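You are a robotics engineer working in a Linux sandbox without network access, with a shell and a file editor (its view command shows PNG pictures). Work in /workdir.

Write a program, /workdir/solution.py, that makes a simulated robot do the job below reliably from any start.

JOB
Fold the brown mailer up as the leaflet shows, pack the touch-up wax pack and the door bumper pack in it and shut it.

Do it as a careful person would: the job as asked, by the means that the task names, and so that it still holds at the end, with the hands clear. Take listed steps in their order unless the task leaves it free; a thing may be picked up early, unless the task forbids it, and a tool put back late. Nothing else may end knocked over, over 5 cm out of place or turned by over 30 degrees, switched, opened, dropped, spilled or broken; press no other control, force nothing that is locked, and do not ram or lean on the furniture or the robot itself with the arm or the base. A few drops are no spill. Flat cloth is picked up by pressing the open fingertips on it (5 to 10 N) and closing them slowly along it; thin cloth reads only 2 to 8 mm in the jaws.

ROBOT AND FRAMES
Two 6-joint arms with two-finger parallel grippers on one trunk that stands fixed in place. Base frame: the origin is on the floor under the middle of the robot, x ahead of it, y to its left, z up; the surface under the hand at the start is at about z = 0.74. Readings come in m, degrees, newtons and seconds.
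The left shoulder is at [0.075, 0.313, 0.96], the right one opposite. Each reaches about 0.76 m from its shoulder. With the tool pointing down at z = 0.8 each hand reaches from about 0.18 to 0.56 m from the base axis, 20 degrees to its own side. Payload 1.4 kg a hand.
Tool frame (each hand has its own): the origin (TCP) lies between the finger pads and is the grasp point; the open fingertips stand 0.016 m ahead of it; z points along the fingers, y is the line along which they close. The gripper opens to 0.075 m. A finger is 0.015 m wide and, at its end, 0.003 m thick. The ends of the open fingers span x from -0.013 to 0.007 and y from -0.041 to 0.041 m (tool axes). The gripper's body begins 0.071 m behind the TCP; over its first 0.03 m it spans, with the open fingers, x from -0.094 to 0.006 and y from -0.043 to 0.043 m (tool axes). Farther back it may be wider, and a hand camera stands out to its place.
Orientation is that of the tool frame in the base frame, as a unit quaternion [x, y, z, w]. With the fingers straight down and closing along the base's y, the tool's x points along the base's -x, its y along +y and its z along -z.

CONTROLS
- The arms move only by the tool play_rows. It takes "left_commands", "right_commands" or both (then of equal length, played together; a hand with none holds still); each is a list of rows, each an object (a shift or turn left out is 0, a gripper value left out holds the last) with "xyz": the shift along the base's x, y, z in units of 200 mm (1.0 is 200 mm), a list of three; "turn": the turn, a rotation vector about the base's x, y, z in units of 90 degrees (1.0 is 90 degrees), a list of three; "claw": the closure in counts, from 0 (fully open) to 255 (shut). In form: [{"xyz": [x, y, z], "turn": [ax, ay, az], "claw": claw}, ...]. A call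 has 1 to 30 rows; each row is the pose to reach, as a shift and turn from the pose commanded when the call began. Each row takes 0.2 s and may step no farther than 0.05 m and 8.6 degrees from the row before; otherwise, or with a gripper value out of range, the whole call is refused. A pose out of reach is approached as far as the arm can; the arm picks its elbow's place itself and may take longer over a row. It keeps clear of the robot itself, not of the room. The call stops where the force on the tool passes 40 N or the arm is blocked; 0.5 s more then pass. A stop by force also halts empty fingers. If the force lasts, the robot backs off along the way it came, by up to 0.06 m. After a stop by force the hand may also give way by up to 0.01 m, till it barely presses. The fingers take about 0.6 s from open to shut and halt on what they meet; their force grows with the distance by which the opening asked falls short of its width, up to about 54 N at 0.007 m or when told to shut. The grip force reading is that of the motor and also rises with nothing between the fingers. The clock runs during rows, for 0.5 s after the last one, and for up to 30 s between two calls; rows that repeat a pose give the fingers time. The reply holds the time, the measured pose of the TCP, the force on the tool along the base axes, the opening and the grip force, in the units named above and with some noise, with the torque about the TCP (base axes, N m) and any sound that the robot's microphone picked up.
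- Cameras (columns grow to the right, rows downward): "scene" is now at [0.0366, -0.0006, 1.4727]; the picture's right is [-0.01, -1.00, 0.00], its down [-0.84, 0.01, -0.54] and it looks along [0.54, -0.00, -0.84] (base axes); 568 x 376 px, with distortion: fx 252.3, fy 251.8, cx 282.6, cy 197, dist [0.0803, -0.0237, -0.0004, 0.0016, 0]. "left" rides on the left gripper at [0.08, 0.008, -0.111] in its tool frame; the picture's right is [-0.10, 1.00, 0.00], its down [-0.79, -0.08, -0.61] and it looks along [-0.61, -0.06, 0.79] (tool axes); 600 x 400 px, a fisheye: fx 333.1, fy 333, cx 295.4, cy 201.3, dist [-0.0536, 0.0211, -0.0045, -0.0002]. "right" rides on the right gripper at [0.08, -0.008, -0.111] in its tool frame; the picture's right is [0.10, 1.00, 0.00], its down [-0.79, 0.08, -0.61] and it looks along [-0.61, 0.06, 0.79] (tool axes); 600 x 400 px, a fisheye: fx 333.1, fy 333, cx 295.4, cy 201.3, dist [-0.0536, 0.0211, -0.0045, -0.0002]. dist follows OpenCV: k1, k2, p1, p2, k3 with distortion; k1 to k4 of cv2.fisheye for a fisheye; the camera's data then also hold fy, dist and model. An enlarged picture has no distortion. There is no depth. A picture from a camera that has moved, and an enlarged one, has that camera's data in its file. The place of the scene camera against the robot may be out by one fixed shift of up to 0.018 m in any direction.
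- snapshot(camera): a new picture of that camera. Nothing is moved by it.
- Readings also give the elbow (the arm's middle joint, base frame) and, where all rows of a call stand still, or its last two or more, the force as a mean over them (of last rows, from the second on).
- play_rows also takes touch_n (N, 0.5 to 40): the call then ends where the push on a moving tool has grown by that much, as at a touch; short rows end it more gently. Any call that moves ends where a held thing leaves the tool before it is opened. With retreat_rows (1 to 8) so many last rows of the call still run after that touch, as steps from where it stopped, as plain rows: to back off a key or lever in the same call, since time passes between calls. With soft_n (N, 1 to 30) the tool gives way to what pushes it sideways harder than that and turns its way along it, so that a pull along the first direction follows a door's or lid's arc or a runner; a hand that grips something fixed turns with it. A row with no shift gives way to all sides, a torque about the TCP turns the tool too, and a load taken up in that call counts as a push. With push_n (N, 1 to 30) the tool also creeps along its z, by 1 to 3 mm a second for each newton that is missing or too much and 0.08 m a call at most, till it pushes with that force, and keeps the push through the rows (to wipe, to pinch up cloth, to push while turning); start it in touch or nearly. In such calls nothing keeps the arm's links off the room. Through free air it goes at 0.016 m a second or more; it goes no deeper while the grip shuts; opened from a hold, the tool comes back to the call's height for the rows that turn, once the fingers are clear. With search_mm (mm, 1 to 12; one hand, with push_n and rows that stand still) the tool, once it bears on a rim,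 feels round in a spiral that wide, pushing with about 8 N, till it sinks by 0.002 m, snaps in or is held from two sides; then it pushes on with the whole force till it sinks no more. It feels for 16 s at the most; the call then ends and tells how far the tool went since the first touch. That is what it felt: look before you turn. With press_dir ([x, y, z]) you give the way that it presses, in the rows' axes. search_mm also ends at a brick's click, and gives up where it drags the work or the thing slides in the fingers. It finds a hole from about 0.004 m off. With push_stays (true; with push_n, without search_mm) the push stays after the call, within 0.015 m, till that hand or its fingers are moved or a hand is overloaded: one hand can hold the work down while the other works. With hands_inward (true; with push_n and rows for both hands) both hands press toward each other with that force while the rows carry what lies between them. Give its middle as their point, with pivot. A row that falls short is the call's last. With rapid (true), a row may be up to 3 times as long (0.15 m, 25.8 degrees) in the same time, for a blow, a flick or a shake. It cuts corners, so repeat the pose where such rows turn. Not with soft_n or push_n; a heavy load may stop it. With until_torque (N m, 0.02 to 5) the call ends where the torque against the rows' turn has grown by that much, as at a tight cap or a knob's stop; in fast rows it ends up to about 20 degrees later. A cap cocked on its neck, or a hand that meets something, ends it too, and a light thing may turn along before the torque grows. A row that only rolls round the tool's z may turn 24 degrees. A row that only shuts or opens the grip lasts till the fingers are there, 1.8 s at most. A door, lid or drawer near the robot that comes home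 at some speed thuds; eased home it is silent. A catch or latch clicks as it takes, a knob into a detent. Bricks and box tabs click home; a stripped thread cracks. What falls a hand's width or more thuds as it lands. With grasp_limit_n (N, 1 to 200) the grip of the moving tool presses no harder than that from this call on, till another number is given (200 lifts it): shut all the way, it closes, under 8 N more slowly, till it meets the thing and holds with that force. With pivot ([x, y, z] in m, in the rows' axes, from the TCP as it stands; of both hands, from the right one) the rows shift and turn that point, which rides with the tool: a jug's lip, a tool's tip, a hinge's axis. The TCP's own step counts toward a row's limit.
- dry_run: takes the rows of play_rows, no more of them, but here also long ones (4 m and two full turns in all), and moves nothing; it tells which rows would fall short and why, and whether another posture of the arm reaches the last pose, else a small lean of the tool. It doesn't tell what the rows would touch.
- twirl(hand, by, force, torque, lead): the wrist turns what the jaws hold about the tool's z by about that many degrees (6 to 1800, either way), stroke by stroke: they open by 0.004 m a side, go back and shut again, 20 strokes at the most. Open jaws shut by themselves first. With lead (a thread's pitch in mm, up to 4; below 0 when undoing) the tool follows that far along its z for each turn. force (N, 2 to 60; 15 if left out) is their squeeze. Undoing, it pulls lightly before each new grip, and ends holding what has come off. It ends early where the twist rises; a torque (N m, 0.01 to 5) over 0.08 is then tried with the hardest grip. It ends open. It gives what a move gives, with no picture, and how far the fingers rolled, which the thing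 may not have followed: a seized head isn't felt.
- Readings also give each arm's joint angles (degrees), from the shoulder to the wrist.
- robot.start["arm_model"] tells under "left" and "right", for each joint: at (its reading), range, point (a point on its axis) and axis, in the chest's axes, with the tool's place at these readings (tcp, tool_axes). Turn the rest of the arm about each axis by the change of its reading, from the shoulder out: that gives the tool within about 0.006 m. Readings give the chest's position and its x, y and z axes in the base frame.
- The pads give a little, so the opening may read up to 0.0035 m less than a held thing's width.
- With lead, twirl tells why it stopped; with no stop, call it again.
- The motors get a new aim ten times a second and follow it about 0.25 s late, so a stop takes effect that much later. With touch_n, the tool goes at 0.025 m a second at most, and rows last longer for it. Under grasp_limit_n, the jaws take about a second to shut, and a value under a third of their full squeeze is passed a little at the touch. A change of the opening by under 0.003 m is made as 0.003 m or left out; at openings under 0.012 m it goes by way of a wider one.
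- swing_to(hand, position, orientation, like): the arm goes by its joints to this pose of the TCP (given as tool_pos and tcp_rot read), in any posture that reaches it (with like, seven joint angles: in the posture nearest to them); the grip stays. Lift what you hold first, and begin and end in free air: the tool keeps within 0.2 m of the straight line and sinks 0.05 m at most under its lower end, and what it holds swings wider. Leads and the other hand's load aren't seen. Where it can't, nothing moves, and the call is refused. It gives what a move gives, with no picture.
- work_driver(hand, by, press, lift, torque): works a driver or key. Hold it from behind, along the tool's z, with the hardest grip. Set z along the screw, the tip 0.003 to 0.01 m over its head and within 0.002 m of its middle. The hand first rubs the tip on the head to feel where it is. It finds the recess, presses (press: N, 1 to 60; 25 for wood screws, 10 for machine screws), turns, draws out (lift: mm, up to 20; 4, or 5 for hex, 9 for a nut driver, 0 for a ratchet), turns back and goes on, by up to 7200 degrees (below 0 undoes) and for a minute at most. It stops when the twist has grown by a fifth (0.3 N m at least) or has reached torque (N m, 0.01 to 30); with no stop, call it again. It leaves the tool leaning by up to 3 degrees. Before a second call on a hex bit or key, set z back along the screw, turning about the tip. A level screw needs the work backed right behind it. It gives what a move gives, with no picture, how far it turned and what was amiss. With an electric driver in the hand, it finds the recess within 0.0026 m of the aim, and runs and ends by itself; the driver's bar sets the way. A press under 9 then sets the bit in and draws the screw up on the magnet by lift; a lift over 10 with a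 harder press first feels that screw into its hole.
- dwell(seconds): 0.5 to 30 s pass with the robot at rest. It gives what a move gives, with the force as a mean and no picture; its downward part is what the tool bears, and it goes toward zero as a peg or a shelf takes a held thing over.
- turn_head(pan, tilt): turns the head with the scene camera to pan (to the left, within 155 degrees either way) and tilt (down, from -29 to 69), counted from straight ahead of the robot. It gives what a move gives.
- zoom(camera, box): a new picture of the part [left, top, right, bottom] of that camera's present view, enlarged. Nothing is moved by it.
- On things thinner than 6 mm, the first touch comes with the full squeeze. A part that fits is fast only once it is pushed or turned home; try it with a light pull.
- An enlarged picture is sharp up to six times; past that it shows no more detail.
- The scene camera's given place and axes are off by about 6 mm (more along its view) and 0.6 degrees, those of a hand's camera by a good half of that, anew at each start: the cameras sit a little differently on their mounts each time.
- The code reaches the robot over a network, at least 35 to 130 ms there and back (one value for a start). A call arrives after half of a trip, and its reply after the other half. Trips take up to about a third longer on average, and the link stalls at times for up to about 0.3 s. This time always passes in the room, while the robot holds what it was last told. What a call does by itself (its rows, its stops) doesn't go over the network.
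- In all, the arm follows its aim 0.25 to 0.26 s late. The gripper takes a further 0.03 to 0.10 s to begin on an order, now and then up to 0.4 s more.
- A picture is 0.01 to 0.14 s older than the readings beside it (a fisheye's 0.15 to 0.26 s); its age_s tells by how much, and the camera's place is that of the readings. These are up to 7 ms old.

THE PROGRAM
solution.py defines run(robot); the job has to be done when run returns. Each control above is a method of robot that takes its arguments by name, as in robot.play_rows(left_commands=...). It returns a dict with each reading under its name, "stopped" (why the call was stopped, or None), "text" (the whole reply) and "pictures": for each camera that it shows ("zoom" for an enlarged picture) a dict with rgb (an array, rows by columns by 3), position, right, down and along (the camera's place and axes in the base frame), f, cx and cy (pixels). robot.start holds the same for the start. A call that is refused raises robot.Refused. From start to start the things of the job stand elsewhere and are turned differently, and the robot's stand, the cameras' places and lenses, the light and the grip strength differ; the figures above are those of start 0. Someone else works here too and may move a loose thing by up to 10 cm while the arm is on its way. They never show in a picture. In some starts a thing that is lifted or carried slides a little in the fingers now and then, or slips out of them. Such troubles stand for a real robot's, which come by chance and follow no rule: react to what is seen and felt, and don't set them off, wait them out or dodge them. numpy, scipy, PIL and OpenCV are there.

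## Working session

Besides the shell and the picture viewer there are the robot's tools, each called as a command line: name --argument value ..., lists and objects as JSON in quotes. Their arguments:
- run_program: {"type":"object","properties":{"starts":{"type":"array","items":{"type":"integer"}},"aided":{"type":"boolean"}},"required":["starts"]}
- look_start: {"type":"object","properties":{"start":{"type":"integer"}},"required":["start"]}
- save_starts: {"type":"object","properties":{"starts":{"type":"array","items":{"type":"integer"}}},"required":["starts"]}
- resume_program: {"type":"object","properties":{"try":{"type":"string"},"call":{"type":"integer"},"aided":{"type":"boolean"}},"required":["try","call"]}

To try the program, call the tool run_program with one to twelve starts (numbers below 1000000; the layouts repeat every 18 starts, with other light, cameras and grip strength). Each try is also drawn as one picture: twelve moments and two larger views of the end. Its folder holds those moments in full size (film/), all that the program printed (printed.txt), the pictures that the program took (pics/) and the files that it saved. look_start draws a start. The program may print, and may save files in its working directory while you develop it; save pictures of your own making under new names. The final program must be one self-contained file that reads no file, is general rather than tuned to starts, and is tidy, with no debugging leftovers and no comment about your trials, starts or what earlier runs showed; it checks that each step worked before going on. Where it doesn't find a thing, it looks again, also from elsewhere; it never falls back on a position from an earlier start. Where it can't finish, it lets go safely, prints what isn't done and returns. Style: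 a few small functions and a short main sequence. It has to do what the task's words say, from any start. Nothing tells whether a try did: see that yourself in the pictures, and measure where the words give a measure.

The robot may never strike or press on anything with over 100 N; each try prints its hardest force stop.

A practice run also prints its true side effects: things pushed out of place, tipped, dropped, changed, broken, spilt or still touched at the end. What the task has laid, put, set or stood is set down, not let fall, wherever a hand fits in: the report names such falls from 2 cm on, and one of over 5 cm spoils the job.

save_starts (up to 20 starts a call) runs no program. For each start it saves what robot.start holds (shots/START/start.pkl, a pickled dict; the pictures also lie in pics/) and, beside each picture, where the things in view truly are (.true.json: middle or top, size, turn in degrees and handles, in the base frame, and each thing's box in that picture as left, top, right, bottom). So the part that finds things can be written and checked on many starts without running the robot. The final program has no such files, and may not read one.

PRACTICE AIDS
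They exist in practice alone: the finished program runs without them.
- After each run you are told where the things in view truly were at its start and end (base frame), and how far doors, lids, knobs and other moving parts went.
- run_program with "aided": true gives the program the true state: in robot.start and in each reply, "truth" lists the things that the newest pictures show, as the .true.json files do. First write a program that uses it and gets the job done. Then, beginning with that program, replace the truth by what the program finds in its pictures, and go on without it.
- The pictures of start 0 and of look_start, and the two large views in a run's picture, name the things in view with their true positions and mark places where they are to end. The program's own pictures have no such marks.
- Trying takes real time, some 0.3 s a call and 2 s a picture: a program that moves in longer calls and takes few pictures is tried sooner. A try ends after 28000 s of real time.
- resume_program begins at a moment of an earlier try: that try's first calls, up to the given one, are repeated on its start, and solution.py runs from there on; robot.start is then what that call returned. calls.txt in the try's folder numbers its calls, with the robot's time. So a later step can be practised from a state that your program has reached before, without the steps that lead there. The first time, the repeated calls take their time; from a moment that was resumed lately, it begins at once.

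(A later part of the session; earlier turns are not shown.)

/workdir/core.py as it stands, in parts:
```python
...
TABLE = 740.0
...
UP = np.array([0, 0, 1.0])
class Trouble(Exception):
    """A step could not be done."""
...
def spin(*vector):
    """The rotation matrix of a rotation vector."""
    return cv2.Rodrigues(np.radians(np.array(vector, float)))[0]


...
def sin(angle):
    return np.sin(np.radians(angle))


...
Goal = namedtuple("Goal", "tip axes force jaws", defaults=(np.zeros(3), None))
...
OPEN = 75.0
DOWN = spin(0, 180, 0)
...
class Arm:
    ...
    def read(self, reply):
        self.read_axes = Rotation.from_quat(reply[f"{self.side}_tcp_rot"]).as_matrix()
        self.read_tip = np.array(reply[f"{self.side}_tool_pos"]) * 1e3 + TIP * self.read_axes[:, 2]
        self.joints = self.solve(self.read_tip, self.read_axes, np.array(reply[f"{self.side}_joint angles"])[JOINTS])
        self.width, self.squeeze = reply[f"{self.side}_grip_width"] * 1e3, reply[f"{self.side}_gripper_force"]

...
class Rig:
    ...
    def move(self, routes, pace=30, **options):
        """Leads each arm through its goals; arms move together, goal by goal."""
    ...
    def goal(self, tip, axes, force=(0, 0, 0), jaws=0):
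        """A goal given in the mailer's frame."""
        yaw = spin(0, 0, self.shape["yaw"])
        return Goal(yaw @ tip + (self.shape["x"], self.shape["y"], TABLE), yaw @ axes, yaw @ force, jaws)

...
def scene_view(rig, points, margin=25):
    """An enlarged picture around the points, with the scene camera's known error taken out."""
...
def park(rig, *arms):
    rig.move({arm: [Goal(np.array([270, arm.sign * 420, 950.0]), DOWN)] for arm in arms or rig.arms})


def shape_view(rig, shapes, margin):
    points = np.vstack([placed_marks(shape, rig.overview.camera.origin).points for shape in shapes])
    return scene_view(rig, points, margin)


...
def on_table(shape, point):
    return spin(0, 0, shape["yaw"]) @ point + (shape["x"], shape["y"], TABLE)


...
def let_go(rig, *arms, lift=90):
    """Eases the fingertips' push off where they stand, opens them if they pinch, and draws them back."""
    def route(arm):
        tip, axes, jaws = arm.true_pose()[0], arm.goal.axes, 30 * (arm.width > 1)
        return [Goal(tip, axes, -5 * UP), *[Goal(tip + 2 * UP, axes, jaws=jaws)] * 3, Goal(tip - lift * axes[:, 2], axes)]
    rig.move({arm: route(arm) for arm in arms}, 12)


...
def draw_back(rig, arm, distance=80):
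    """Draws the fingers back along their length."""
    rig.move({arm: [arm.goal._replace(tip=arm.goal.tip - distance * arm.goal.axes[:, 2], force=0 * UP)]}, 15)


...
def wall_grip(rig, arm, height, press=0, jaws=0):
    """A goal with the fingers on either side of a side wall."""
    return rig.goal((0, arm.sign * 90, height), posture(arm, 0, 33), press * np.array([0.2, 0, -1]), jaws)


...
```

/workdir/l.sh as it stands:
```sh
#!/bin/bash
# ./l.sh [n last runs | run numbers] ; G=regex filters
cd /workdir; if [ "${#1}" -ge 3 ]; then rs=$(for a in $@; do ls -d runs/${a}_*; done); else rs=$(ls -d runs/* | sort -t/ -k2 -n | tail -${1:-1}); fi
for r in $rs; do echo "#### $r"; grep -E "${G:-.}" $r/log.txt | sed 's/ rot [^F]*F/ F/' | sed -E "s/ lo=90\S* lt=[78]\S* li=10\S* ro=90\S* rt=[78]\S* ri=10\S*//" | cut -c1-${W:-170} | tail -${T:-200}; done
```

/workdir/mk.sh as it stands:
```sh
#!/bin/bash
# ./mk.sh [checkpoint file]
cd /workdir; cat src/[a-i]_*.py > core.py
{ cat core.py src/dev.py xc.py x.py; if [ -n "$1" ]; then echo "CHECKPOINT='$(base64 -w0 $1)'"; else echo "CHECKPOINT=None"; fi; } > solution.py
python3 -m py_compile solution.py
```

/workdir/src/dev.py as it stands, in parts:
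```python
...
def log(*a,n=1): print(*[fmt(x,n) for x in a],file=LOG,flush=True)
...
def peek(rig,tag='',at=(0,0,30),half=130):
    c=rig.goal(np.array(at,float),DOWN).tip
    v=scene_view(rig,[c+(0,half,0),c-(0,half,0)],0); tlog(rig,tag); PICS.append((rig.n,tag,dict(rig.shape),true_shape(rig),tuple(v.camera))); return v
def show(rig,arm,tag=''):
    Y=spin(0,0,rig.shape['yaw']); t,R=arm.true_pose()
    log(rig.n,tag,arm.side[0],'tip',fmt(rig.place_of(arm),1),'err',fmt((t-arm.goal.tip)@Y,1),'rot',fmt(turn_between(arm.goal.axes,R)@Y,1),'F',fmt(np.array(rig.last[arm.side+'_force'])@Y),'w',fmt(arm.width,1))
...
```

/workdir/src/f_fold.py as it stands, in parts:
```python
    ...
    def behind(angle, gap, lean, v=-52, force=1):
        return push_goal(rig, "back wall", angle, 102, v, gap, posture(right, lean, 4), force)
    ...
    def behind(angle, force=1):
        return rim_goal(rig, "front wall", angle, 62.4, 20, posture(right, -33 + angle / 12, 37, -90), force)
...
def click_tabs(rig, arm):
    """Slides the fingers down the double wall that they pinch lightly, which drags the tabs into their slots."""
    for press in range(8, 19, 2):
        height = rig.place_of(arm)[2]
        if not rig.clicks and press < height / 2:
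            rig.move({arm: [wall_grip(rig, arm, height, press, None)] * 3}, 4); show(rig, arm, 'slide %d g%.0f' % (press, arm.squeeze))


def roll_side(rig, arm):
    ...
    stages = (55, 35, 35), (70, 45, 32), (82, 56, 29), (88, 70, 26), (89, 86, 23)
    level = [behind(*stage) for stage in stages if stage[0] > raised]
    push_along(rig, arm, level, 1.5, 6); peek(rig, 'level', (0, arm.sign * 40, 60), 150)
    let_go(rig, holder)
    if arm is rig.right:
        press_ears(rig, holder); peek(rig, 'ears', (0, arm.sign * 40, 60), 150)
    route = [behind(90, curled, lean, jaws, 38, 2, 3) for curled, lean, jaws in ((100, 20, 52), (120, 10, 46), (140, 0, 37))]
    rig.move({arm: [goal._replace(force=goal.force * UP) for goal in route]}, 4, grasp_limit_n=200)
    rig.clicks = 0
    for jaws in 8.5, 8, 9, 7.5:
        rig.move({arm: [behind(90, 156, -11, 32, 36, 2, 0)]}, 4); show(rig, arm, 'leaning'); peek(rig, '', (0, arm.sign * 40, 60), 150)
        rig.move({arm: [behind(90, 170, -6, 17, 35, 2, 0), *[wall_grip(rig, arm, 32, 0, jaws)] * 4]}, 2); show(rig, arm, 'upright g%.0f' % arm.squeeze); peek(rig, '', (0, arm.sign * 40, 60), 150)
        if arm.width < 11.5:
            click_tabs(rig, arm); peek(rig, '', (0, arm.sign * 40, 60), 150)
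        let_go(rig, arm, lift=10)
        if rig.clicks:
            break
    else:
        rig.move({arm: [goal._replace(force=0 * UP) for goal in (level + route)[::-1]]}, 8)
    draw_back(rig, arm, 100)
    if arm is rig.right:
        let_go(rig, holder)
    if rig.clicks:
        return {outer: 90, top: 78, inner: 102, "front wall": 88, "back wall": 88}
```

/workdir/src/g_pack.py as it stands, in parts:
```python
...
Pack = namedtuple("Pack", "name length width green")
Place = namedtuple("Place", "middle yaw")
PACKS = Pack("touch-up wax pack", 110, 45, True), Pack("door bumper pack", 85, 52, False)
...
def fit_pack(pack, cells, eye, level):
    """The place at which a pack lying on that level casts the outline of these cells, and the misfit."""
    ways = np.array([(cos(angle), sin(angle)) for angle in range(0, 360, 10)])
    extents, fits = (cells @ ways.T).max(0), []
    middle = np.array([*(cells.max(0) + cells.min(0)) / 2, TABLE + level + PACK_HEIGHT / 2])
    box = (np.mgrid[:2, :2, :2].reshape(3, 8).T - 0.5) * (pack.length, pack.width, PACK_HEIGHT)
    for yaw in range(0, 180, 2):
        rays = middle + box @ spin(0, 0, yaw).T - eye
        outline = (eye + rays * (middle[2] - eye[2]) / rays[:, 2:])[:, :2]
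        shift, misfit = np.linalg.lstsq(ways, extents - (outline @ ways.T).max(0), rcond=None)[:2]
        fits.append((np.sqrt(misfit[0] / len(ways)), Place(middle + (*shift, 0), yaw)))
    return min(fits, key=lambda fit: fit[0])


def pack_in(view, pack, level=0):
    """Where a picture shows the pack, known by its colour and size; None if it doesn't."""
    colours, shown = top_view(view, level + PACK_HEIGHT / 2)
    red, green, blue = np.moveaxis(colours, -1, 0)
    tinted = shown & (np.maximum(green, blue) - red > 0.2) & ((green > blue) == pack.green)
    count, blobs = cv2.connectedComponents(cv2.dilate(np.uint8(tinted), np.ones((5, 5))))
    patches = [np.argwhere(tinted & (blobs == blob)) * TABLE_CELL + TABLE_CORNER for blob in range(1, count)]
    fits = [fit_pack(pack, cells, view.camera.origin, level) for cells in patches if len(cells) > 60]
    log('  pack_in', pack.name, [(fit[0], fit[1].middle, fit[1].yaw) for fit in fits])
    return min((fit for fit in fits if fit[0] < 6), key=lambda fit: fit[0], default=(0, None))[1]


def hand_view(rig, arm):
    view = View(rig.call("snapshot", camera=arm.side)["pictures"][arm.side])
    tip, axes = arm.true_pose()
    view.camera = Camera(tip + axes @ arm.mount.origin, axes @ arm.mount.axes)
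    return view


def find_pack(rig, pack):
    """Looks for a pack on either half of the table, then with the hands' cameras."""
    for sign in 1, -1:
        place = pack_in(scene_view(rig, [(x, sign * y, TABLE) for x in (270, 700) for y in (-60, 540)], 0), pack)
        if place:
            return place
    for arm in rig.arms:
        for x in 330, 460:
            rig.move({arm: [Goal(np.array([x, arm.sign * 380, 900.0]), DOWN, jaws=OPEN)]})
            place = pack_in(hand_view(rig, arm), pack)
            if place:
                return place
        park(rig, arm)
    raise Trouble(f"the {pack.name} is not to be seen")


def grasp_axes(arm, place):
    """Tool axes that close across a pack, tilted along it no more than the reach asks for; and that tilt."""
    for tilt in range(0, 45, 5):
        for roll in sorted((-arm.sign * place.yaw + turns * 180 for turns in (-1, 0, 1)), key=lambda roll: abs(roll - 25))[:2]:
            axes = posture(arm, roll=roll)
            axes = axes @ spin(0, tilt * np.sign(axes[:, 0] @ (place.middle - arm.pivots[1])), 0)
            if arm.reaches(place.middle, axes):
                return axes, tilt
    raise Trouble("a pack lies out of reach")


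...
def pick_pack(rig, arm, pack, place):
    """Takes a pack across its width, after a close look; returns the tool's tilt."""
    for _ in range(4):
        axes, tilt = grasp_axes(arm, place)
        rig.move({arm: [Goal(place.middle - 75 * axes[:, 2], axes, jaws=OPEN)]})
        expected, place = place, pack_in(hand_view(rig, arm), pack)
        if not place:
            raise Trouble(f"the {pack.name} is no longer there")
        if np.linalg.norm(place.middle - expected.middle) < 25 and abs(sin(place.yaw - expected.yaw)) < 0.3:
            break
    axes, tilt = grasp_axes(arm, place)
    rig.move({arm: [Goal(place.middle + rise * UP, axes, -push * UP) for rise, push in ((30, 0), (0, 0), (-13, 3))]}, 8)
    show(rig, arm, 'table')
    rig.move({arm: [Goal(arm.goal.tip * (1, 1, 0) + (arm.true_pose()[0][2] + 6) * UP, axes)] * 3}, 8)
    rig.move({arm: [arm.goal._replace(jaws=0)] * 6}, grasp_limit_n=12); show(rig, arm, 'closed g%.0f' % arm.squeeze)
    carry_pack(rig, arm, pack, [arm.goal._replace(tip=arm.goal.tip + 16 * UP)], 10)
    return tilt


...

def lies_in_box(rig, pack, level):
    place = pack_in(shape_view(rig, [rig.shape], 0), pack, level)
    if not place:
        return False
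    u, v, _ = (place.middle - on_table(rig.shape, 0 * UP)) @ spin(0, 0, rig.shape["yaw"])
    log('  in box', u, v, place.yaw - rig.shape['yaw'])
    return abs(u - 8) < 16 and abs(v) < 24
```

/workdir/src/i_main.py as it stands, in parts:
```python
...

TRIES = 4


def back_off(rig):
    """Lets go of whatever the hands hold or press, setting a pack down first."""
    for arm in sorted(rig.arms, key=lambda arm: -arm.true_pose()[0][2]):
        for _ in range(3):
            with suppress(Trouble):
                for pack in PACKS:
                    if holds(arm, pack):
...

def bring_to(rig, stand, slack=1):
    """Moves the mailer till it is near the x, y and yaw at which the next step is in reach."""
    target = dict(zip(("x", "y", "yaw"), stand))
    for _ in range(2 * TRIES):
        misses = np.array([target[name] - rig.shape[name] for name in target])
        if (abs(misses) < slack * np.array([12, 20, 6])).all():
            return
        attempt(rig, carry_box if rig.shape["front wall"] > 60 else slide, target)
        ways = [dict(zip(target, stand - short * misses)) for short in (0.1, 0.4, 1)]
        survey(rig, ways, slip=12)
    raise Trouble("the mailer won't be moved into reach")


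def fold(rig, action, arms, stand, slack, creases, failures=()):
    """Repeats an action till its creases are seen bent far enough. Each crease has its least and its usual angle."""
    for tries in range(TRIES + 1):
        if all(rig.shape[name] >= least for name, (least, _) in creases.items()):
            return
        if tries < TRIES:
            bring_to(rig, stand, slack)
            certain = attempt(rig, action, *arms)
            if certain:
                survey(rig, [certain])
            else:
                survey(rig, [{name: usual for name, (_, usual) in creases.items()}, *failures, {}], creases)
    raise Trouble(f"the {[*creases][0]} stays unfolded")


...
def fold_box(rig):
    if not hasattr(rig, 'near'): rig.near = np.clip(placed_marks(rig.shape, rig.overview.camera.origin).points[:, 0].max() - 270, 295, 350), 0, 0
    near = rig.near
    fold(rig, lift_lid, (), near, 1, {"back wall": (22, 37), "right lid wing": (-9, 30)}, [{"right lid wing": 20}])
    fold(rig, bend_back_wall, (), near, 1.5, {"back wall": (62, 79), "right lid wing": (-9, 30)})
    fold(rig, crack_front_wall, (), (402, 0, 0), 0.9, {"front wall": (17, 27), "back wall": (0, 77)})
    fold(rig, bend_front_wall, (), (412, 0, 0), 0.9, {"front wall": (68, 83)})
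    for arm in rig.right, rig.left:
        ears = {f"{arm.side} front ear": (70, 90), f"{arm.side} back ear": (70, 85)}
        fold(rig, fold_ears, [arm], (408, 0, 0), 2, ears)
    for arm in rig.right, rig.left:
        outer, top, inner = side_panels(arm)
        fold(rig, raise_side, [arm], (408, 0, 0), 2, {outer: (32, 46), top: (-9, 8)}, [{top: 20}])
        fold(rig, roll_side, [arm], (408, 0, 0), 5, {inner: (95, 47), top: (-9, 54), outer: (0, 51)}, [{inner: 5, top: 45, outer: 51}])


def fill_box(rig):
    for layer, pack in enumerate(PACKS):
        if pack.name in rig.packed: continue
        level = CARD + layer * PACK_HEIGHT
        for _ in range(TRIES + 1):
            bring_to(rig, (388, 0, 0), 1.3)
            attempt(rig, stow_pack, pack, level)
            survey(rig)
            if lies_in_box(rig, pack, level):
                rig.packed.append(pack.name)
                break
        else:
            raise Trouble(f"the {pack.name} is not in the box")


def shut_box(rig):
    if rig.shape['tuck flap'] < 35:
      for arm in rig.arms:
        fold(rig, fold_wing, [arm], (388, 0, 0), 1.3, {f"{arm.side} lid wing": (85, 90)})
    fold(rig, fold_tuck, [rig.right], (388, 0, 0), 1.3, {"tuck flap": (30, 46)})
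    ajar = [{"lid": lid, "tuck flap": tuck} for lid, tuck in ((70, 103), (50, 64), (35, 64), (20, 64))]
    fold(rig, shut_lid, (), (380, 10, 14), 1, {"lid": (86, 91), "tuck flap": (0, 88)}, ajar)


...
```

View /workdir/tmp/a.png

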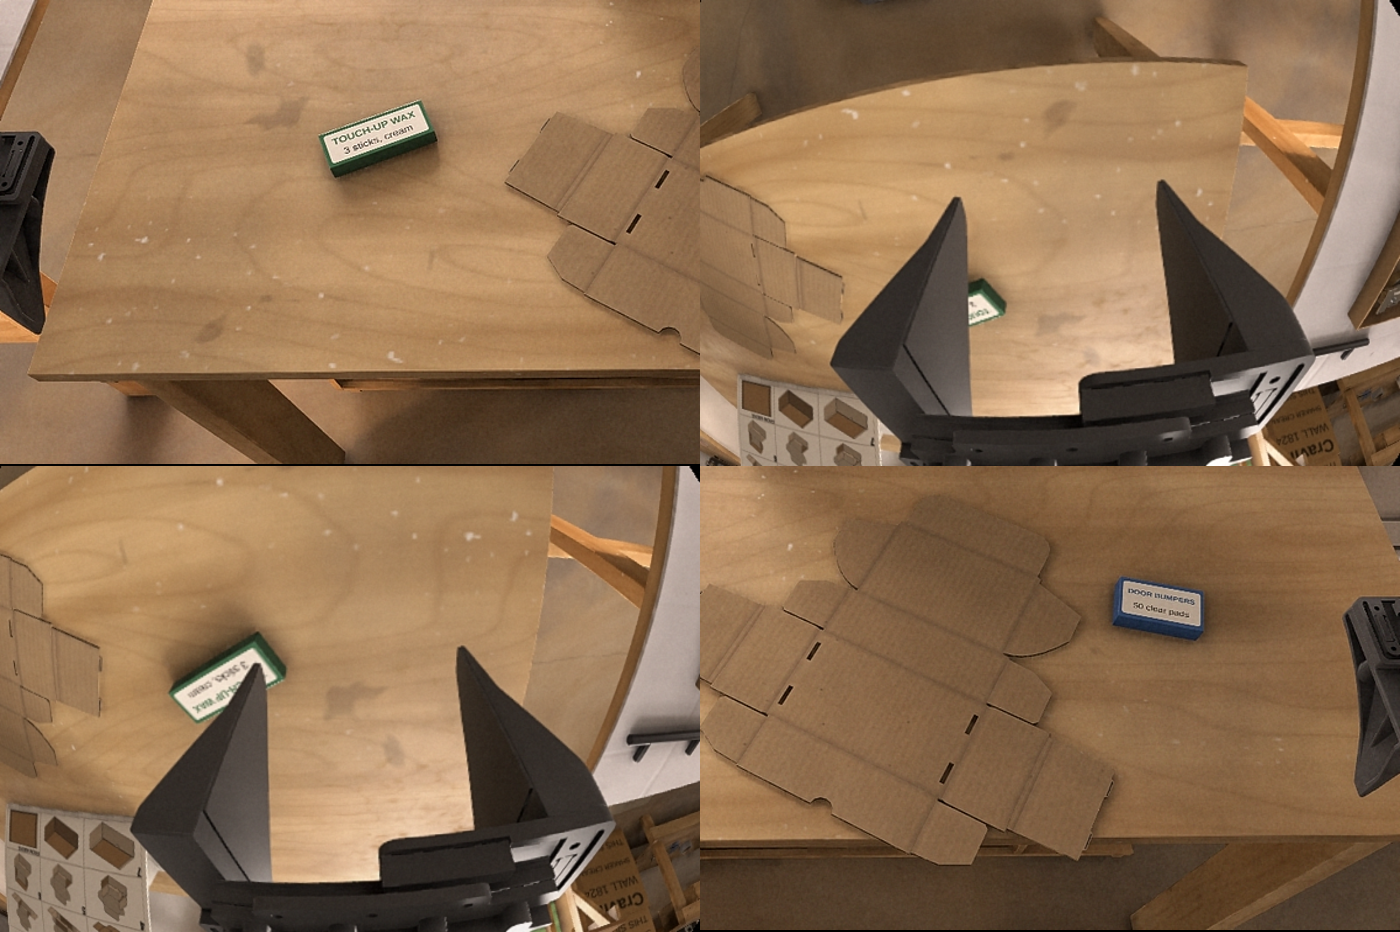

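```bash
cd /workdir && python3 - <<'E'
import re
def sub(f,a,b,n=1):
    s=open(f).read(); assert s.count(a)>=1,(f,a); open(f,'w').write(s.replace(a,b) if n==0 else s.replace(a,b,n))
g='src/g_pack.py'
sub(g,'Place = namedtuple("Place", "middle yaw")','Place = namedtuple("Place", "middle yaw misfit")')
sub(g,'casts the outline of these cells, and the misfit."""','best casts the outline of these cells."""')
sub(g,'''fits.append((np.sqrt(misfit[0] / len(ways)), Place(middle + (*shift, 0), yaw)))
    return min(fits, key=lambda fit: fit[0])''','''fits.append(Place(middle + (*shift, 0), yaw, np.sqrt(misfit[0] / len(ways))))
    return min(fits, key=lambda fit: fit.misfit)''')
sub(g,'''def pack_in(view, pack, level=0):
    """Where a picture shows the pack, known by its colour and size; None if it doesn't."""''','''def packs_in(view, pack, worst, level=0):
    """The places where a picture seems to show the pack, known by its colour and size; the likeliest first."""''')
sub(g,'''[(fit[0], fit[1].middle, fit[1].yaw) for fit in fits])
    return min((fit for fit in fits if fit[0] < 6), key=lambda fit: fit[0], default=(0, None))[1]''','''[tuple(fit) for fit in fits])
    return sorted((fit for fit in fits if fit.misfit < worst), key=lambda fit: fit.misfit)''')
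s=open(g).read()
a=s.index('def find_pack'); b=s.index('def grasp_axes')
s=s[:a]+'''def find_pack(rig, pack):
    """Looks for a pack on either half of the table and closely at what may be it; then with the hands' cameras."""
    for sign in 1, -1:
        half = scene_view(rig, [(x, sign * y, TABLE) for x in (230, 700) for y in (-60, 540)], 0)
        for rough in packs_in(half, pack, 40)[:3]:
            for place in packs_in(scene_view(rig, [rough.middle + (0, y, 0) for y in (-130, 130)], 0), pack, 7):
                return place
    for arm in rig.arms:
        for x, y in (300, 330), (400, 430), (470, 300):
            rig.move({arm: [Goal(np.array([x, arm.sign * y, 920.0]), DOWN, jaws=OPEN)]})
            for place in packs_in(hand_view(rig, arm), pack, 15):
                return place
        park(rig, arm)
    raise Trouble(f"the {pack.name} is not to be seen")


'''+s[b:]
a=s.index('    for _ in range(4):\n        axes, tilt = grasp_axes'); b=s.index("    axes, tilt = grasp_axes(arm, place)\n    rig.move({arm: [Goal(place.middle + rise")
s=s[:a]+'''    for _ in range(4):
        axes, tilt = grasp_axes(arm, place)
        rig.move({arm: [Goal(place.middle - 75 * axes[:, 2], axes, jaws=OPEN)]})
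        expected, place = place, next(iter(packs_in(hand_view(rig, arm), pack, 25)), None)
        if not place or np.linalg.norm(place.middle - expected.middle) > 130:
            raise Trouble(f"the {pack.name} is no longer there")
        if place.misfit < 7 and np.linalg.norm(place.middle - expected.middle) < 25 and abs(sin(place.yaw - expected.yaw)) < 0.3:
            break
    else:
        raise Trouble(f"the {pack.name} can't be made out")
'''+s[b:]
a=s.index('def lies_in_box')
s=s[:a]+'''def lies_in_box(rig, pack, level):
    for place in packs_in(shape_view(rig, [rig.shape], 0), pack, 9, level):
        u, v, _ = (place.middle - on_table(rig.shape, 0 * UP)) @ spin(0, 0, rig.shape["yaw"])
        log('  in box', u, v, place.yaw - rig.shape['yaw'])
        return abs(u - 8) < 16 and abs(v) < 24
    return False
'''
open(g,'w').write(s)

m='src/i_main.py'
sub(m,'TRIES = 4\n','''TRIES = 4
Stand = namedtuple("Stand", "x y yaw slack")
FOR_TIPPING = Stand(408, 0, 9, (12, 25, 5))
FOR_FRONT_WALL = Stand(413, 0, 5, (11, 25, 10))
FOR_EARS = Stand(402, 0, -3, (14, 25, 6))
FOR_SIDES = Stand(404, 0, -4, (16, 30, 6))
FOR_FLAPS = Stand(384, 0, 0, (12, 25, 6))
FOR_SHUTTING = Stand(370, 10, 15, (10, 20, 5))
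''')
sub(m,'def bring_to(rig, stand, slack=1):','def bring_to(rig, stand):')
sub(m,'(abs(misses) < slack * np.array([12, 20, 6])).all()','(abs(misses) < stand.slack).all()')
sub(m,'ways = [dict(zip(target, stand - short * misses))','ways = [dict(zip(target, stand[:3] - short * misses))')
sub(m,'def fold(rig, action, arms, stand, slack, creases, failures=()):','def fold(rig, action, arms, stand, creases, failures=()):')
sub(m,'bring_to(rig, stand, slack)','bring_to(rig, stand)')
s=open(m).read()
s=s.replace('near = rig.near\n','near = Stand(*rig.near, (15, 25, 7))\n')
s=s.replace('near, 1, {','near, {').replace('near, 1.5, {','near, {').replace('(402, 0, 0), 0.9,','FOR_TIPPING,').replace('(412, 0, 0), 0.9,','FOR_FRONT_WALL,')
s=s.replace('fold_ears, [arm], (408, 0, 0), 2,','fold_ears, [arm], FOR_EARS,').replace('(408, 0, 0), 2,','FOR_SIDES,').replace('(408, 0, 0), 5,','FOR_SIDES,')
s=s.replace('bring_to(rig, (388, 0, 0), 1.3)','bring_to(rig, FOR_FLAPS)').replace('(388, 0, 0), 1.3,','FOR_FLAPS,').replace('(380, 10, 14), 1,','FOR_SHUTTING,')
open(m,'w').write(s)
E
sed -n 60,135p src/i_main.py; python3 t_d.py "[360,372,384,396]" "[-6,0,6,10,15,20]" wingl wingr tuck shut
```

```text
        if tries < TRIES:
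            bring_to(rig, stand)
            certain = attempt(rig, action, *arms)
            if certain:
                survey(rig, [certain])
            else:
                survey(rig, [{name: usual for name, (_, usual) in creases.items()}, *failures, {}], creases)
    raise Trouble(f"the {[*creases][0]} stays unfolded")


def clear_table(rig):
    """Moves the packs that lie where the side flaps will be."""
    for pack in PACKS:
        for _ in range(TRIES):
            place = find_pack(rig, pack)
            if abs(place.middle[1]) - (pack.length * abs(sin(place.yaw)) + pack.width * abs(cos(place.yaw))) / 2 > 265:
                break
            attempt(rig, clear_pack, pack, place)
            survey(rig)


def fold_box(rig):
    if not hasattr(rig, 'near'): rig.near = np.clip(placed_marks(rig.shape, rig.overview.camera.origin).points[:, 0].max() - 270, 295, 350), 0, 0
    near = Stand(*rig.near, (15, 25, 7))
    fold(rig, lift_lid, (), near, {"back wall": (22, 37), "right lid wing": (-9, 30)}, [{"right lid wing": 20}])
    fold(rig, bend_back_wall, (), near, {"back wall": (62, 79), "right lid wing": (-9, 30)})
    fold(rig, crack_front_wall, (), FOR_TIPPING, {"front wall": (17, 27), "back wall": (0, 77)})
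    fold(rig, bend_front_wall, (), FOR_FRONT_WALL, {"front wall": (68, 83)})
    for arm in rig.right, rig.left:
        ears = {f"{arm.side} front ear": (70, 90), f"{arm.side} back ear": (70, 85)}
        fold(rig, fold_ears, [arm], FOR_EARS, ears)
    for arm in rig.right, rig.left:
        outer, top, inner = side_panels(arm)
        fold(rig, raise_side, [arm], FOR_SIDES, {outer: (32, 46), top: (-9, 8)}, [{top: 20}])
        fold(rig, roll_side, [arm], FOR_SIDES, {inner: (95, 47), top: (-9, 54), outer: (0, 51)}, [{inner: 5, top: 45, outer: 51}])


def fill_box(rig):
    for layer, pack in enumerate(PACKS):
        if pack.name in rig.packed: continue
        level = CARD + layer * PACK_HEIGHT
        for _ in range(TRIES + 1):
            bring_to(rig, FOR_FLAPS)
            attempt(rig, stow_pack, pack, level)
            survey(rig)
            if lies_in_box(rig, pack, level):
                rig.packed.append(pack.name)
                break
        else:
            raise Trouble(f"the {pack.name} is not in the box")


def shut_box(rig):
    if rig.shape['tuck flap'] < 35:
      for arm in rig.arms:
        fold(rig, fold_wing, [arm], FOR_FLAPS, {f"{arm.side} lid wing": (85, 90)})
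    fold(rig, fold_tuck, [rig.right], FOR_FLAPS, {"tuck flap": (30, 46)})
    ajar = [{"lid": lid, "tuck flap": tuck} for lid, tuck in ((70, 103), (50, 64), (35, 64), (20, 64))]
    fold(rig, shut_lid, (), FOR_SHUTTING, {"lid": (86, 91), "tuck flap": (0, 88)}, ajar)


def run(robot):
    rig = Rig(robot)
    try:
        calibrate(rig)
        clear_table(rig)
        fold_box(rig)
        fill_box(rig)
        shut_box(rig)
        print("The mailer is folded, packed and shut.")
    except (Trouble, robot.Refused) as trouble:
        print(f"The job is not done: {trouble}.")
        back_off(rig)
wingl yaws [-6, 0, 6, 10, 15, 20] 360: . . . rj4-1 rj4-10 rmi-27 | 372: . . . rj4-4 rj4-15 rj4-99 | 384: . . . rj4-7 rmi-49 rj4-99 | 396: . . rj4-3 rj4-13 rj4-99 rj4-99
wingr yaws [-6, 0, 6, 10, 15, 20] 360: . . . . rj6-2 rj6-9 | 372: . . . . rj6-2 rj6-10 | 384: . . . . rj6-2 rj6-10 | 396: lj4-3 . . . rj6-2 rj6-10
tuck yaws [-6, 0, 6, 10, 15, 20] 360: . . . . rj4-6 rj4-18 | 372: . . . rj4-1 rj4-10 rmi-78 | 384: . . . rj4-4 rj4-17 rj4-99 | 396: . . . rj4-9 rj4-99 rj4-99
shut yaws [-6, 0, 6, 10, 15, 20] 360: lj4-99 lmi-33 lj4-3 . . . | 372: lj4-99 lj4-99 lj4-6 . . . | 384: lj4-99 lj4-99 lj3-11 lj4-2 . rj3-7 | 396: lj4-99 lj4-99 lmi-70 lj4-5 rj3-3 rmi-41
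```

```bash
cd /workdir && python3 - <<'E'
f='src/f_fold.py'
s=open(f).read()
a=s.index('    rig.clicks = 0\n    for jaws in 8.5'); b=s.index('    draw_back(rig, arm, 100)')
s=s[:a]+'''    rig.clicks = 0
    for jaws in 8.5, 8, 9, 7.5:
        with suppress(Trouble):
            rig.move({arm: [behind(90, 156, -11, 32, 36, 2, 0)]}, 4); show(rig, arm, 'leaning'); peek(rig, '', (0, arm.sign * 40, 60), 150)
            rig.move({arm: [behind(90, 170, -6, 17, 35, 2, 0), *[wall_grip(rig, arm, 32, 0, jaws)] * 4]}, 2); show(rig, arm, 'upright g%.0f' % arm.squeeze); peek(rig, '', (0, arm.sign * 40, 60), 150)
            if arm.width < 11.5:
                click_tabs(rig, arm); peek(rig, '', (0, arm.sign * 40, 60), 150)
        let_go(rig, arm, lift=10)
        if rig.clicks:
            break
    else:
        rig.move({arm: [goal._replace(force=0 * UP) for goal in (level + route)[::-1]]}, 8)
'''+s[b:]
open(f,'w').write(s)
E
cat > x.py <<'E'
STOP='none'; PEEK=False
experiment=whole
E
./mk.sh
```

```text
(no output)
```

run_program --starts '[8,9]' --aided true

```text
start 8: the program ran to its end; ended at 286 s after 125 calls; force stops 0; side effects: care box left dust is still touched; picture: runs/083_start8/film.png
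truly, at the start (base frame, m): brown mailer middle [0.453, -0.1, 0.741], turned -120.0 degrees; touch-up wax pack middle [0.571, 0.252, 0.749], turned -66.0 degrees; brown mailer inside top [0.457, -0.102, 0.743], turned -120.0 degrees; door bumper pack middle [0.568, -0.398, 0.749], turned -104.0 degrees; brown mailer right inner wall middle [0.357, -0.268, 0.741], turned to 0.0 degrees (shut 90.0, open 0.0); brown mailer right wall top middle [0.374, -0.239, 0.741], turned to 0.0 degrees (shut 90.0, open 0.0); brown mailer right outer wall middle [0.391, -0.208, 0.741], turned to -0.0 degrees (shut 90.0, open 0.0); brown mailer right back ear middle [0.471, -0.243, 0.741], turned to 0.0 degrees (shut 90.0, open 0.0); brown mailer right front ear middle [0.321, -0.157, 0.741], turned to -0.0 degrees (shut 90.0, open 0.0); cabinet hinge carton middle [0.47, 0.78, 0.832], turned 180.0 degrees
truly, at the end (base frame, m): brown mailer middle [0.128, -0.156, 0.137], turned -126.0 degrees; touch-up wax pack middle [0.422, 0.373, 0.749], turned -64.0 degrees; brown mailer inside top [0.125, -0.155, 0.139], turned -126.0 degrees; door bumper pack middle [0.568, -0.398, 0.749], turned -104.0 degrees; cabinet hinge carton middle [0.47, 0.78, 0.832], turned 180.0 degrees
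truly, parts that move: brown mailer right inner wall turns from 90 (shut) to 0 (open) degrees: 0 at the start, 0 to 0.1 on the way, 0 at the end; brown mailer right wall top turns from 90 (shut) to 0 (open) degrees: 0 at the start, -0.1 to 0 on the way, -0 at the end; brown mailer right outer wall turns from 90 (shut) to 0 (open) degrees: -0 at the start, -0 to 0.1 on the way, 0.1 at the end; brown mailer right back ear turns from 90 (shut) to 0 (open) degrees: 0 at the start, 0 to 0.2 on the way, 0.1 at the end; brown mailer right front ear turns from 90 (shut) to 0 (open) degrees: -0 at the start, -0 to -0 on the way, -0 at the end; brown mailer right lid wing turns from 90 (shut) to 0 (open) degrees: 0 at the start, 0 to 59.3 on the way, 59.3 at the end; brown mailer back wall turns from 90 (shut) to 0 (open) degrees: -0 at the start, -1.6 to -0 on the way, -0.2 at the end; brown mailer front wall turns from 90 (shut) to 0 (open) degrees: 0 at the start, 0 to 0 on the way, -0 at the end
clear_pack: the touch-up wax pack is not in the fingers

start 9: the program ran to its end; ended at 955 s after 390 calls; force stops 0; side effects: none; picture: runs/083_start9/film.png
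truly, at the start (base frame, m): brown mailer middle [0.27, 0.034, 0.741], turned -112.0 degrees; touch-up wax pack middle [0.375, 0.379, 0.749], turned -15.0 degrees; brown mailer inside top [0.274, 0.033, 0.743], turned -112.0 degrees; door bumper pack middle [0.352, -0.286, 0.749], turned 44.0 degrees; brown mailer right back ear middle [0.307, -0.105, 0.741], turned to 0.0 degrees (shut 90.0, open 0.0); brown mailer back wall middle [0.352, 0.001, 0.741], turned to -0.0 degrees (shut 90.0, open 0.0); brown mailer right lid wing middle [0.392, -0.13, 0.741], turned to 0.0 degrees (shut 90.0, open 0.0); brown mailer right outer wall middle [0.223, -0.082, 0.741], turned to -0.0 degrees (shut 90.0, open 0.0); brown mailer right wall top middle [0.21, -0.114, 0.741], turned to 0.0 degrees (shut 90.0, open 0.0); brown mailer lid middle [0.432, -0.032, 0.741], turned to -0.0 degrees (shut 90.0, open 0.0); brown mailer left outer wall middle [0.318, 0.15, 0.741], turned to -0.0 degrees (shut 90.0, open 0.0); brown mailer right inner wall middle [0.197, -0.146, 0.741], turned to 0.0 degrees (shut 90.0, open 0.0); brown mailer left wall top middle [0.331, 0.182, 0.741], turned to 0.0 degrees (shut 90.0, open 0.0); brown mailer left front ear middle [0.234, 0.173, 0.741], turned to -0.0 degrees (shut 90.0, open 0.0); brown mailer left inner wall middle [0.344, 0.214, 0.741], turned to 0.0 degrees (shut 90.0, open 0.0); brown mailer left back ear middle [0.394, 0.108, 0.741], turned to 0.0 degrees (shut 90.0, open 0.0)
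truly, at the end (base frame, m): brown mailer middle [0.331, 0.057, 0.741], turned -151.0 degrees; touch-up wax pack middle [0.375, 0.379, 0.749], turned -15.0 degrees; brown mailer inside top [0.333, 0.054, 0.743], turned -151.0 degrees; door bumper pack middle [0.401, -0.386, 0.749], turned 44.0 degrees; brown mailer left front ear middle [0.378, 0.177, 0.77], turned to 67.2 degrees (shut 90.0, open 0.0); brown mailer front wall middle [0.289, 0.133, 0.747], turned to 10.7 degrees (shut 90.0, open 0.0); brown mailer right lid wing middle [0.29, -0.073, 0.855], turned to 39.8 degrees (shut 90.0, open 0.0); brown mailer right front ear middle [0.208, 0.081, 0.771], turned to 75.7 degrees (shut 90.0, open 0.0); brown mailer tuck flap middle [0.401, -0.067, 0.923], turned to -1.0 degrees (shut 90.0, open 0.0); brown mailer left outer wall middle [0.44, 0.118, 0.742], turned to 0.0 degrees (shut 90.0, open 0.0); brown mailer left wall top middle [0.471, 0.135, 0.742], turned to 0.1 degrees (shut 90.0, open 0.0); brown mailer left inner wall middle [0.501, 0.152, 0.742], turned to -0.0 degrees (shut 90.0, open 0.0); brown mailer left back ear middle [0.44, 0.064, 0.779], turned to 70.5 degrees (shut 90.0, open 0.0); brown mailer lid middle [0.384, -0.036, 0.848], turned to -0.6 degrees (shut 90.0, open 0.0); brown mailer right back ear middle [0.274, -0.028, 0.779], turned to 85.4 degrees (shut 90.0, open 0.0); brown mailer right inner wall middle [0.202, -0.015, 0.803], turned to 16.4 degrees (shut 90.0, open 0.0)
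truly, parts that move: brown mailer right back ear turns from 90 (shut) to 0 (open) degrees: 0 at the start, -5.7 to 144.6 on the way, 85.4 at the end; brown mailer back wall turns from 90 (shut) to 0 (open) degrees: -0 at the start, -0 to 138.5 on the way, 65.1 at the end; brown mailer right lid wing turns from 90 (shut) to 0 (open) degrees: 0 at the start, 0 to 90.3 on the way, 39.8 at the end; brown mailer right outer wall turns from 90 (shut) to 0 (open) degrees: -0 at the start, -0.6 to 96.8 on the way, 24 at the end; brown mailer right wall top turns from 90 (shut) to 0 (open) degrees: 0 at the start, -0.1 to 107.6 on the way, 60.4 at the end; brown mailer lid turns from 90 (shut) to 0 (open) degrees: -0 at the start, -1.7 to 16.8 on the way, -0.6 at the end; brown mailer left outer wall turns from 90 (shut) to 0 (open) degrees: -0 at the start, -0 to 2.7 on the way, 0 at the end; brown mailer right inner wall turns from 90 (shut) to 0 (open) degrees: 0 at the start, 0 to 53.9 on the way, 16.4 at the end
```

```bash
cd /workdir && T=70 W=190 ./l.sh 083 | head -80
```

```text
#### runs/083_start8
49 SV 450 -98 -30  ag 0.25
trust 0.7 0.8 0.8 0.8 0.9 0.9 0.9 0.9 moved 0.1 -0.1 0.0 offs -0.4 -2.1 0.9 -0.2 0.2 4.2 | -0.4 -2.6 1.4 -0.8 -1.7 -1.3
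49 cal TRUE 453 -100 -30  
  pack_in touch-up wax pack 567.8 253.6 749.0 114 5.5
  pack_in touch-up wax pack 568.4 253.7 749.0 114 5.3
== 051_clear_pack_t
  pack_in touch-up wax pack 563.9 252.1 749.0 114 4.9
54 table l tip -74.7 360.7 14.2 err 0.7 -0.1 18.2 F 3 2 10 w 74.7
56 closed g42 l tip -74.5 361.4 22.9 err 0.8 0.6 2.7 F 4 3 0 w 0.0
57 carried g42 l tip -78.7 359.1 30.6 err -3.4 -1.6 -5.5 F -7 -3 -1 w 0.0
TROUBLE the touch-up wax pack is not in the fingers
60 SV 450 -98 -30 d(-0 -0 +0.0) ag 0.24
  pack_in touch-up wax pack 580.7 301.6 749.0 106 11.5
  pack_in touch-up wax pack 587.8 299.6 749.0 116 4.1
== 062_clear_pack_t
  pack_in touch-up wax pack 588.0 295.5 749.0 116 3.4
65 table l tip -80.4 408.4 -1.7 err -4.3 -2.0 2.3 F 6 5 6 w 74.7
67 closed g12 l tip -77.3 410.4 4.7 err -1.3 -0.1 0.4 F 1 0 -0 w 44.3
68 carried g12 l tip -79.7 408.2 14.8 err -3.6 -2.2 -5.4 F 4 3 -4 w 44.3
69 carried g12 l tip -262.6 389.8 16.8 err -3.7 -1.6 -3.5 F 4 3 -2 w 44.3
74 SV 450 -98 -30 d(+0 -0 -0.0) ag 0.24
  pack_in touch-up wax pack 417.8 375.2 749.0 118 5.1
  pack_in touch-up wax pack 417.6 375.9 749.0 118 4.0
  pack_in door bumper pack 
  pack_in door bumper pack 563.3 -396.1 749.0 76 3.5
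  pack_in door bumper pack 563.2 -395.8 749.0 76 2.2
== 079_slide
85 SV 376 -14 -7 d(+0 +0 -0.1) ag 0.25
== 085_slide
92 SV 283 -1 9 d(-0 +0 +0.1) ag -0.12 0.20
== 092_slide
98 SV 346 2 0 d(-1 +0 +0.1) ag 0.25
== 098_lift_lid
pry right lid wing table 1.4 -3.6 -0.9 5.4
  miss -4.4 4.6 1.8
   20 1.2 1.6 9.5
   28 1.8 2.9 14.8
   36 1.8 4.9 20.1
   44 1.3 6.5 23.6
109 pry r tip 187.1 -104.7 30.8 err -2.9 -7.0 -8.0 F 0 -9 1 w 40.6
110 bite r tip 185.2 -112.1 6.8 err -4.8 3.9 1.9 F -2 -3 4 w 40.3
111 pinch r tip 180.6 -100.3 25.4 err 8.6 -3.2 5.1 F -1 -2 2 w 2.5
118 lifted r tip 8.8 -91.5 102.8 err -17.0 5.6 -11.4 F 2 0 0 w 2.5
119 play_rows None ['heard: thud']
125 SV 346 2 0 d(+221 +157 +36.1) tilt121 ag -0.18 -0.13
GAVE UP the mailer's shape can't be made out
#### runs/083_start9
275 f1.5 r tip -2.0 -86.6 72.8 err -2.0 -4.6 -3.0 F -3 -4 3 w 60.2
276 f1.7 r tip -1.6 -82.5 63.9 err -1.6 -5.7 -1.0 F -3 -4 4 w 60.2
279 on ears l tip 0.3 80.6 62.2 err -2.6 1.7 -2.3 F -2 -0 14 w 74.2
280 drawn l tip -1.4 81.9 53.6 err -1.5 2.9 -3.8 F 1 0 15 w 34.2
282 leaning r tip 5.0 -84.6 40.9 err 5.0 1.2 3.9 F -4 -5 2 w 33.3
283 upright g53 r tip 5.6 -81.6 39.8 err 5.6 8.4 7.8 F 1 7 1 w 33.9
285 leaning r tip 1.6 -87.9 42.2 err 1.6 -2.2 5.2 F -4 -5 3 w 33.3
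286 upright g52 r tip 3.7 -84.7 40.9 err 3.7 5.3 8.9 F -0 5 4 w 33.6
288 leaning r tip 2.5 -92.1 42.6 err 2.5 -6.4 5.6 F -5 -7 4 w 33.3
289 upright g53 r tip 4.1 -88.5 40.9 err 4.1 1.5 8.9 F -1 4 4 w 33.6
291 leaning r tip 3.6 -96.4 43.9 err 3.6 -10.6 6.9 F -5 -8 4 w 33.3
292 upright g52 r tip 5.1 -92.4 41.3 err 5.1 -2.4 9.3 F -1 3 4 w 32.8
293 play_rows stopped in row 4 (right hand): the held thing left the tool; the commanded pose is now the measured one ['stopped in row 4 (right hand): the held thing left the tool; the comma
301 SV 410 -6 2 d(-1 +1 +0.3) F=74/83 B=76. lfe=89/71 rfe=86. lbe=88/70 rbe=85. ro=55. rt=49/59 ri=42/29 L=1. rw=33/49 ag 0.10 0.10
== 301_roll_side_r
307 f0.8 r tip -3.1 -121.3 90.2 err -3.1 4.5 -0.1 F -1 -1 -3 w 59.6
308 f0.5 r tip -2.7 -97.1 83.5 err -2.7 0.7 -2.4 F -3 -2 -1 w 59.6
309 f2.4 r tip -2.5 -87.0 80.5 err -2.5 -5.0 4.8 F -9 -6 9 w 59.4
310 f4.1 r tip -2.8 -86.7 80.0 err -2.8 -4.8 4.2 F -10 -5 12 w 59.4
311 f5.8 r tip -3.1 -86.5 79.8 err -3.1 -4.6 4.1 F -4 -6 14 w 59.4
312 f3.4 r tip -2.3 -113.2 51.1 err -2.3 -36.4 -13.8 F -1 -7 7 w 60.2
315 on ears l tip -2.7 85.3 55.1 err -1.5 6.1 -8.9 F -4 2 15 w 74.5
316 drawn l tip -2.7 88.4 47.2 err -2.7 9.2 -10.2 F -3 2 20 w 35.0
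318 leaning r tip 4.1 -100.0 39.8 err 4.1 -14.2 2.8 F -2 -5 2 w 31.1
319 play_rows stopped in row 13 (right hand): the held thing left the tool; the commanded pose is now the measured one ['stopped in row 13 (right hand): the held thing left the tool; the com
320 upright g2 r tip 1.4 -116.4 31.9 err 1.4 -26.4 -0.1 F 2 -4 0 w 8.7
321 slide 8 g2 r tip -0.3 -119.0 26.9 err -0.3 -29.0 -5.0 F 1 -4 4 w 8.7
322 slide 10 g2 r tip -7.7 -121.3 8.4 err -7.7 -31.3 -18.4 F 1 -4 4 w 8.7
324 leaning r tip -10.2 -100.9 33.2 err -10.2 -15.1 -3.8 F -3 -4 2 w 31.9
325 upright g25 r tip -10.4 -112.1 31.9 err -10.4 -22.1 -0.1 F -1 -3 6 w 10.4
326 slide 8 g25 r tip -10.8 -113.7 29.8 err -10.8 -23.7 -2.1 F -2 -3 10 w 10.4
327 play_rows stopped in row 3 (right hand): the held thing left the tool; the commanded pose is now the measured one ['stopped in row 3 (right hand): the held thing left the tool; the comma
```

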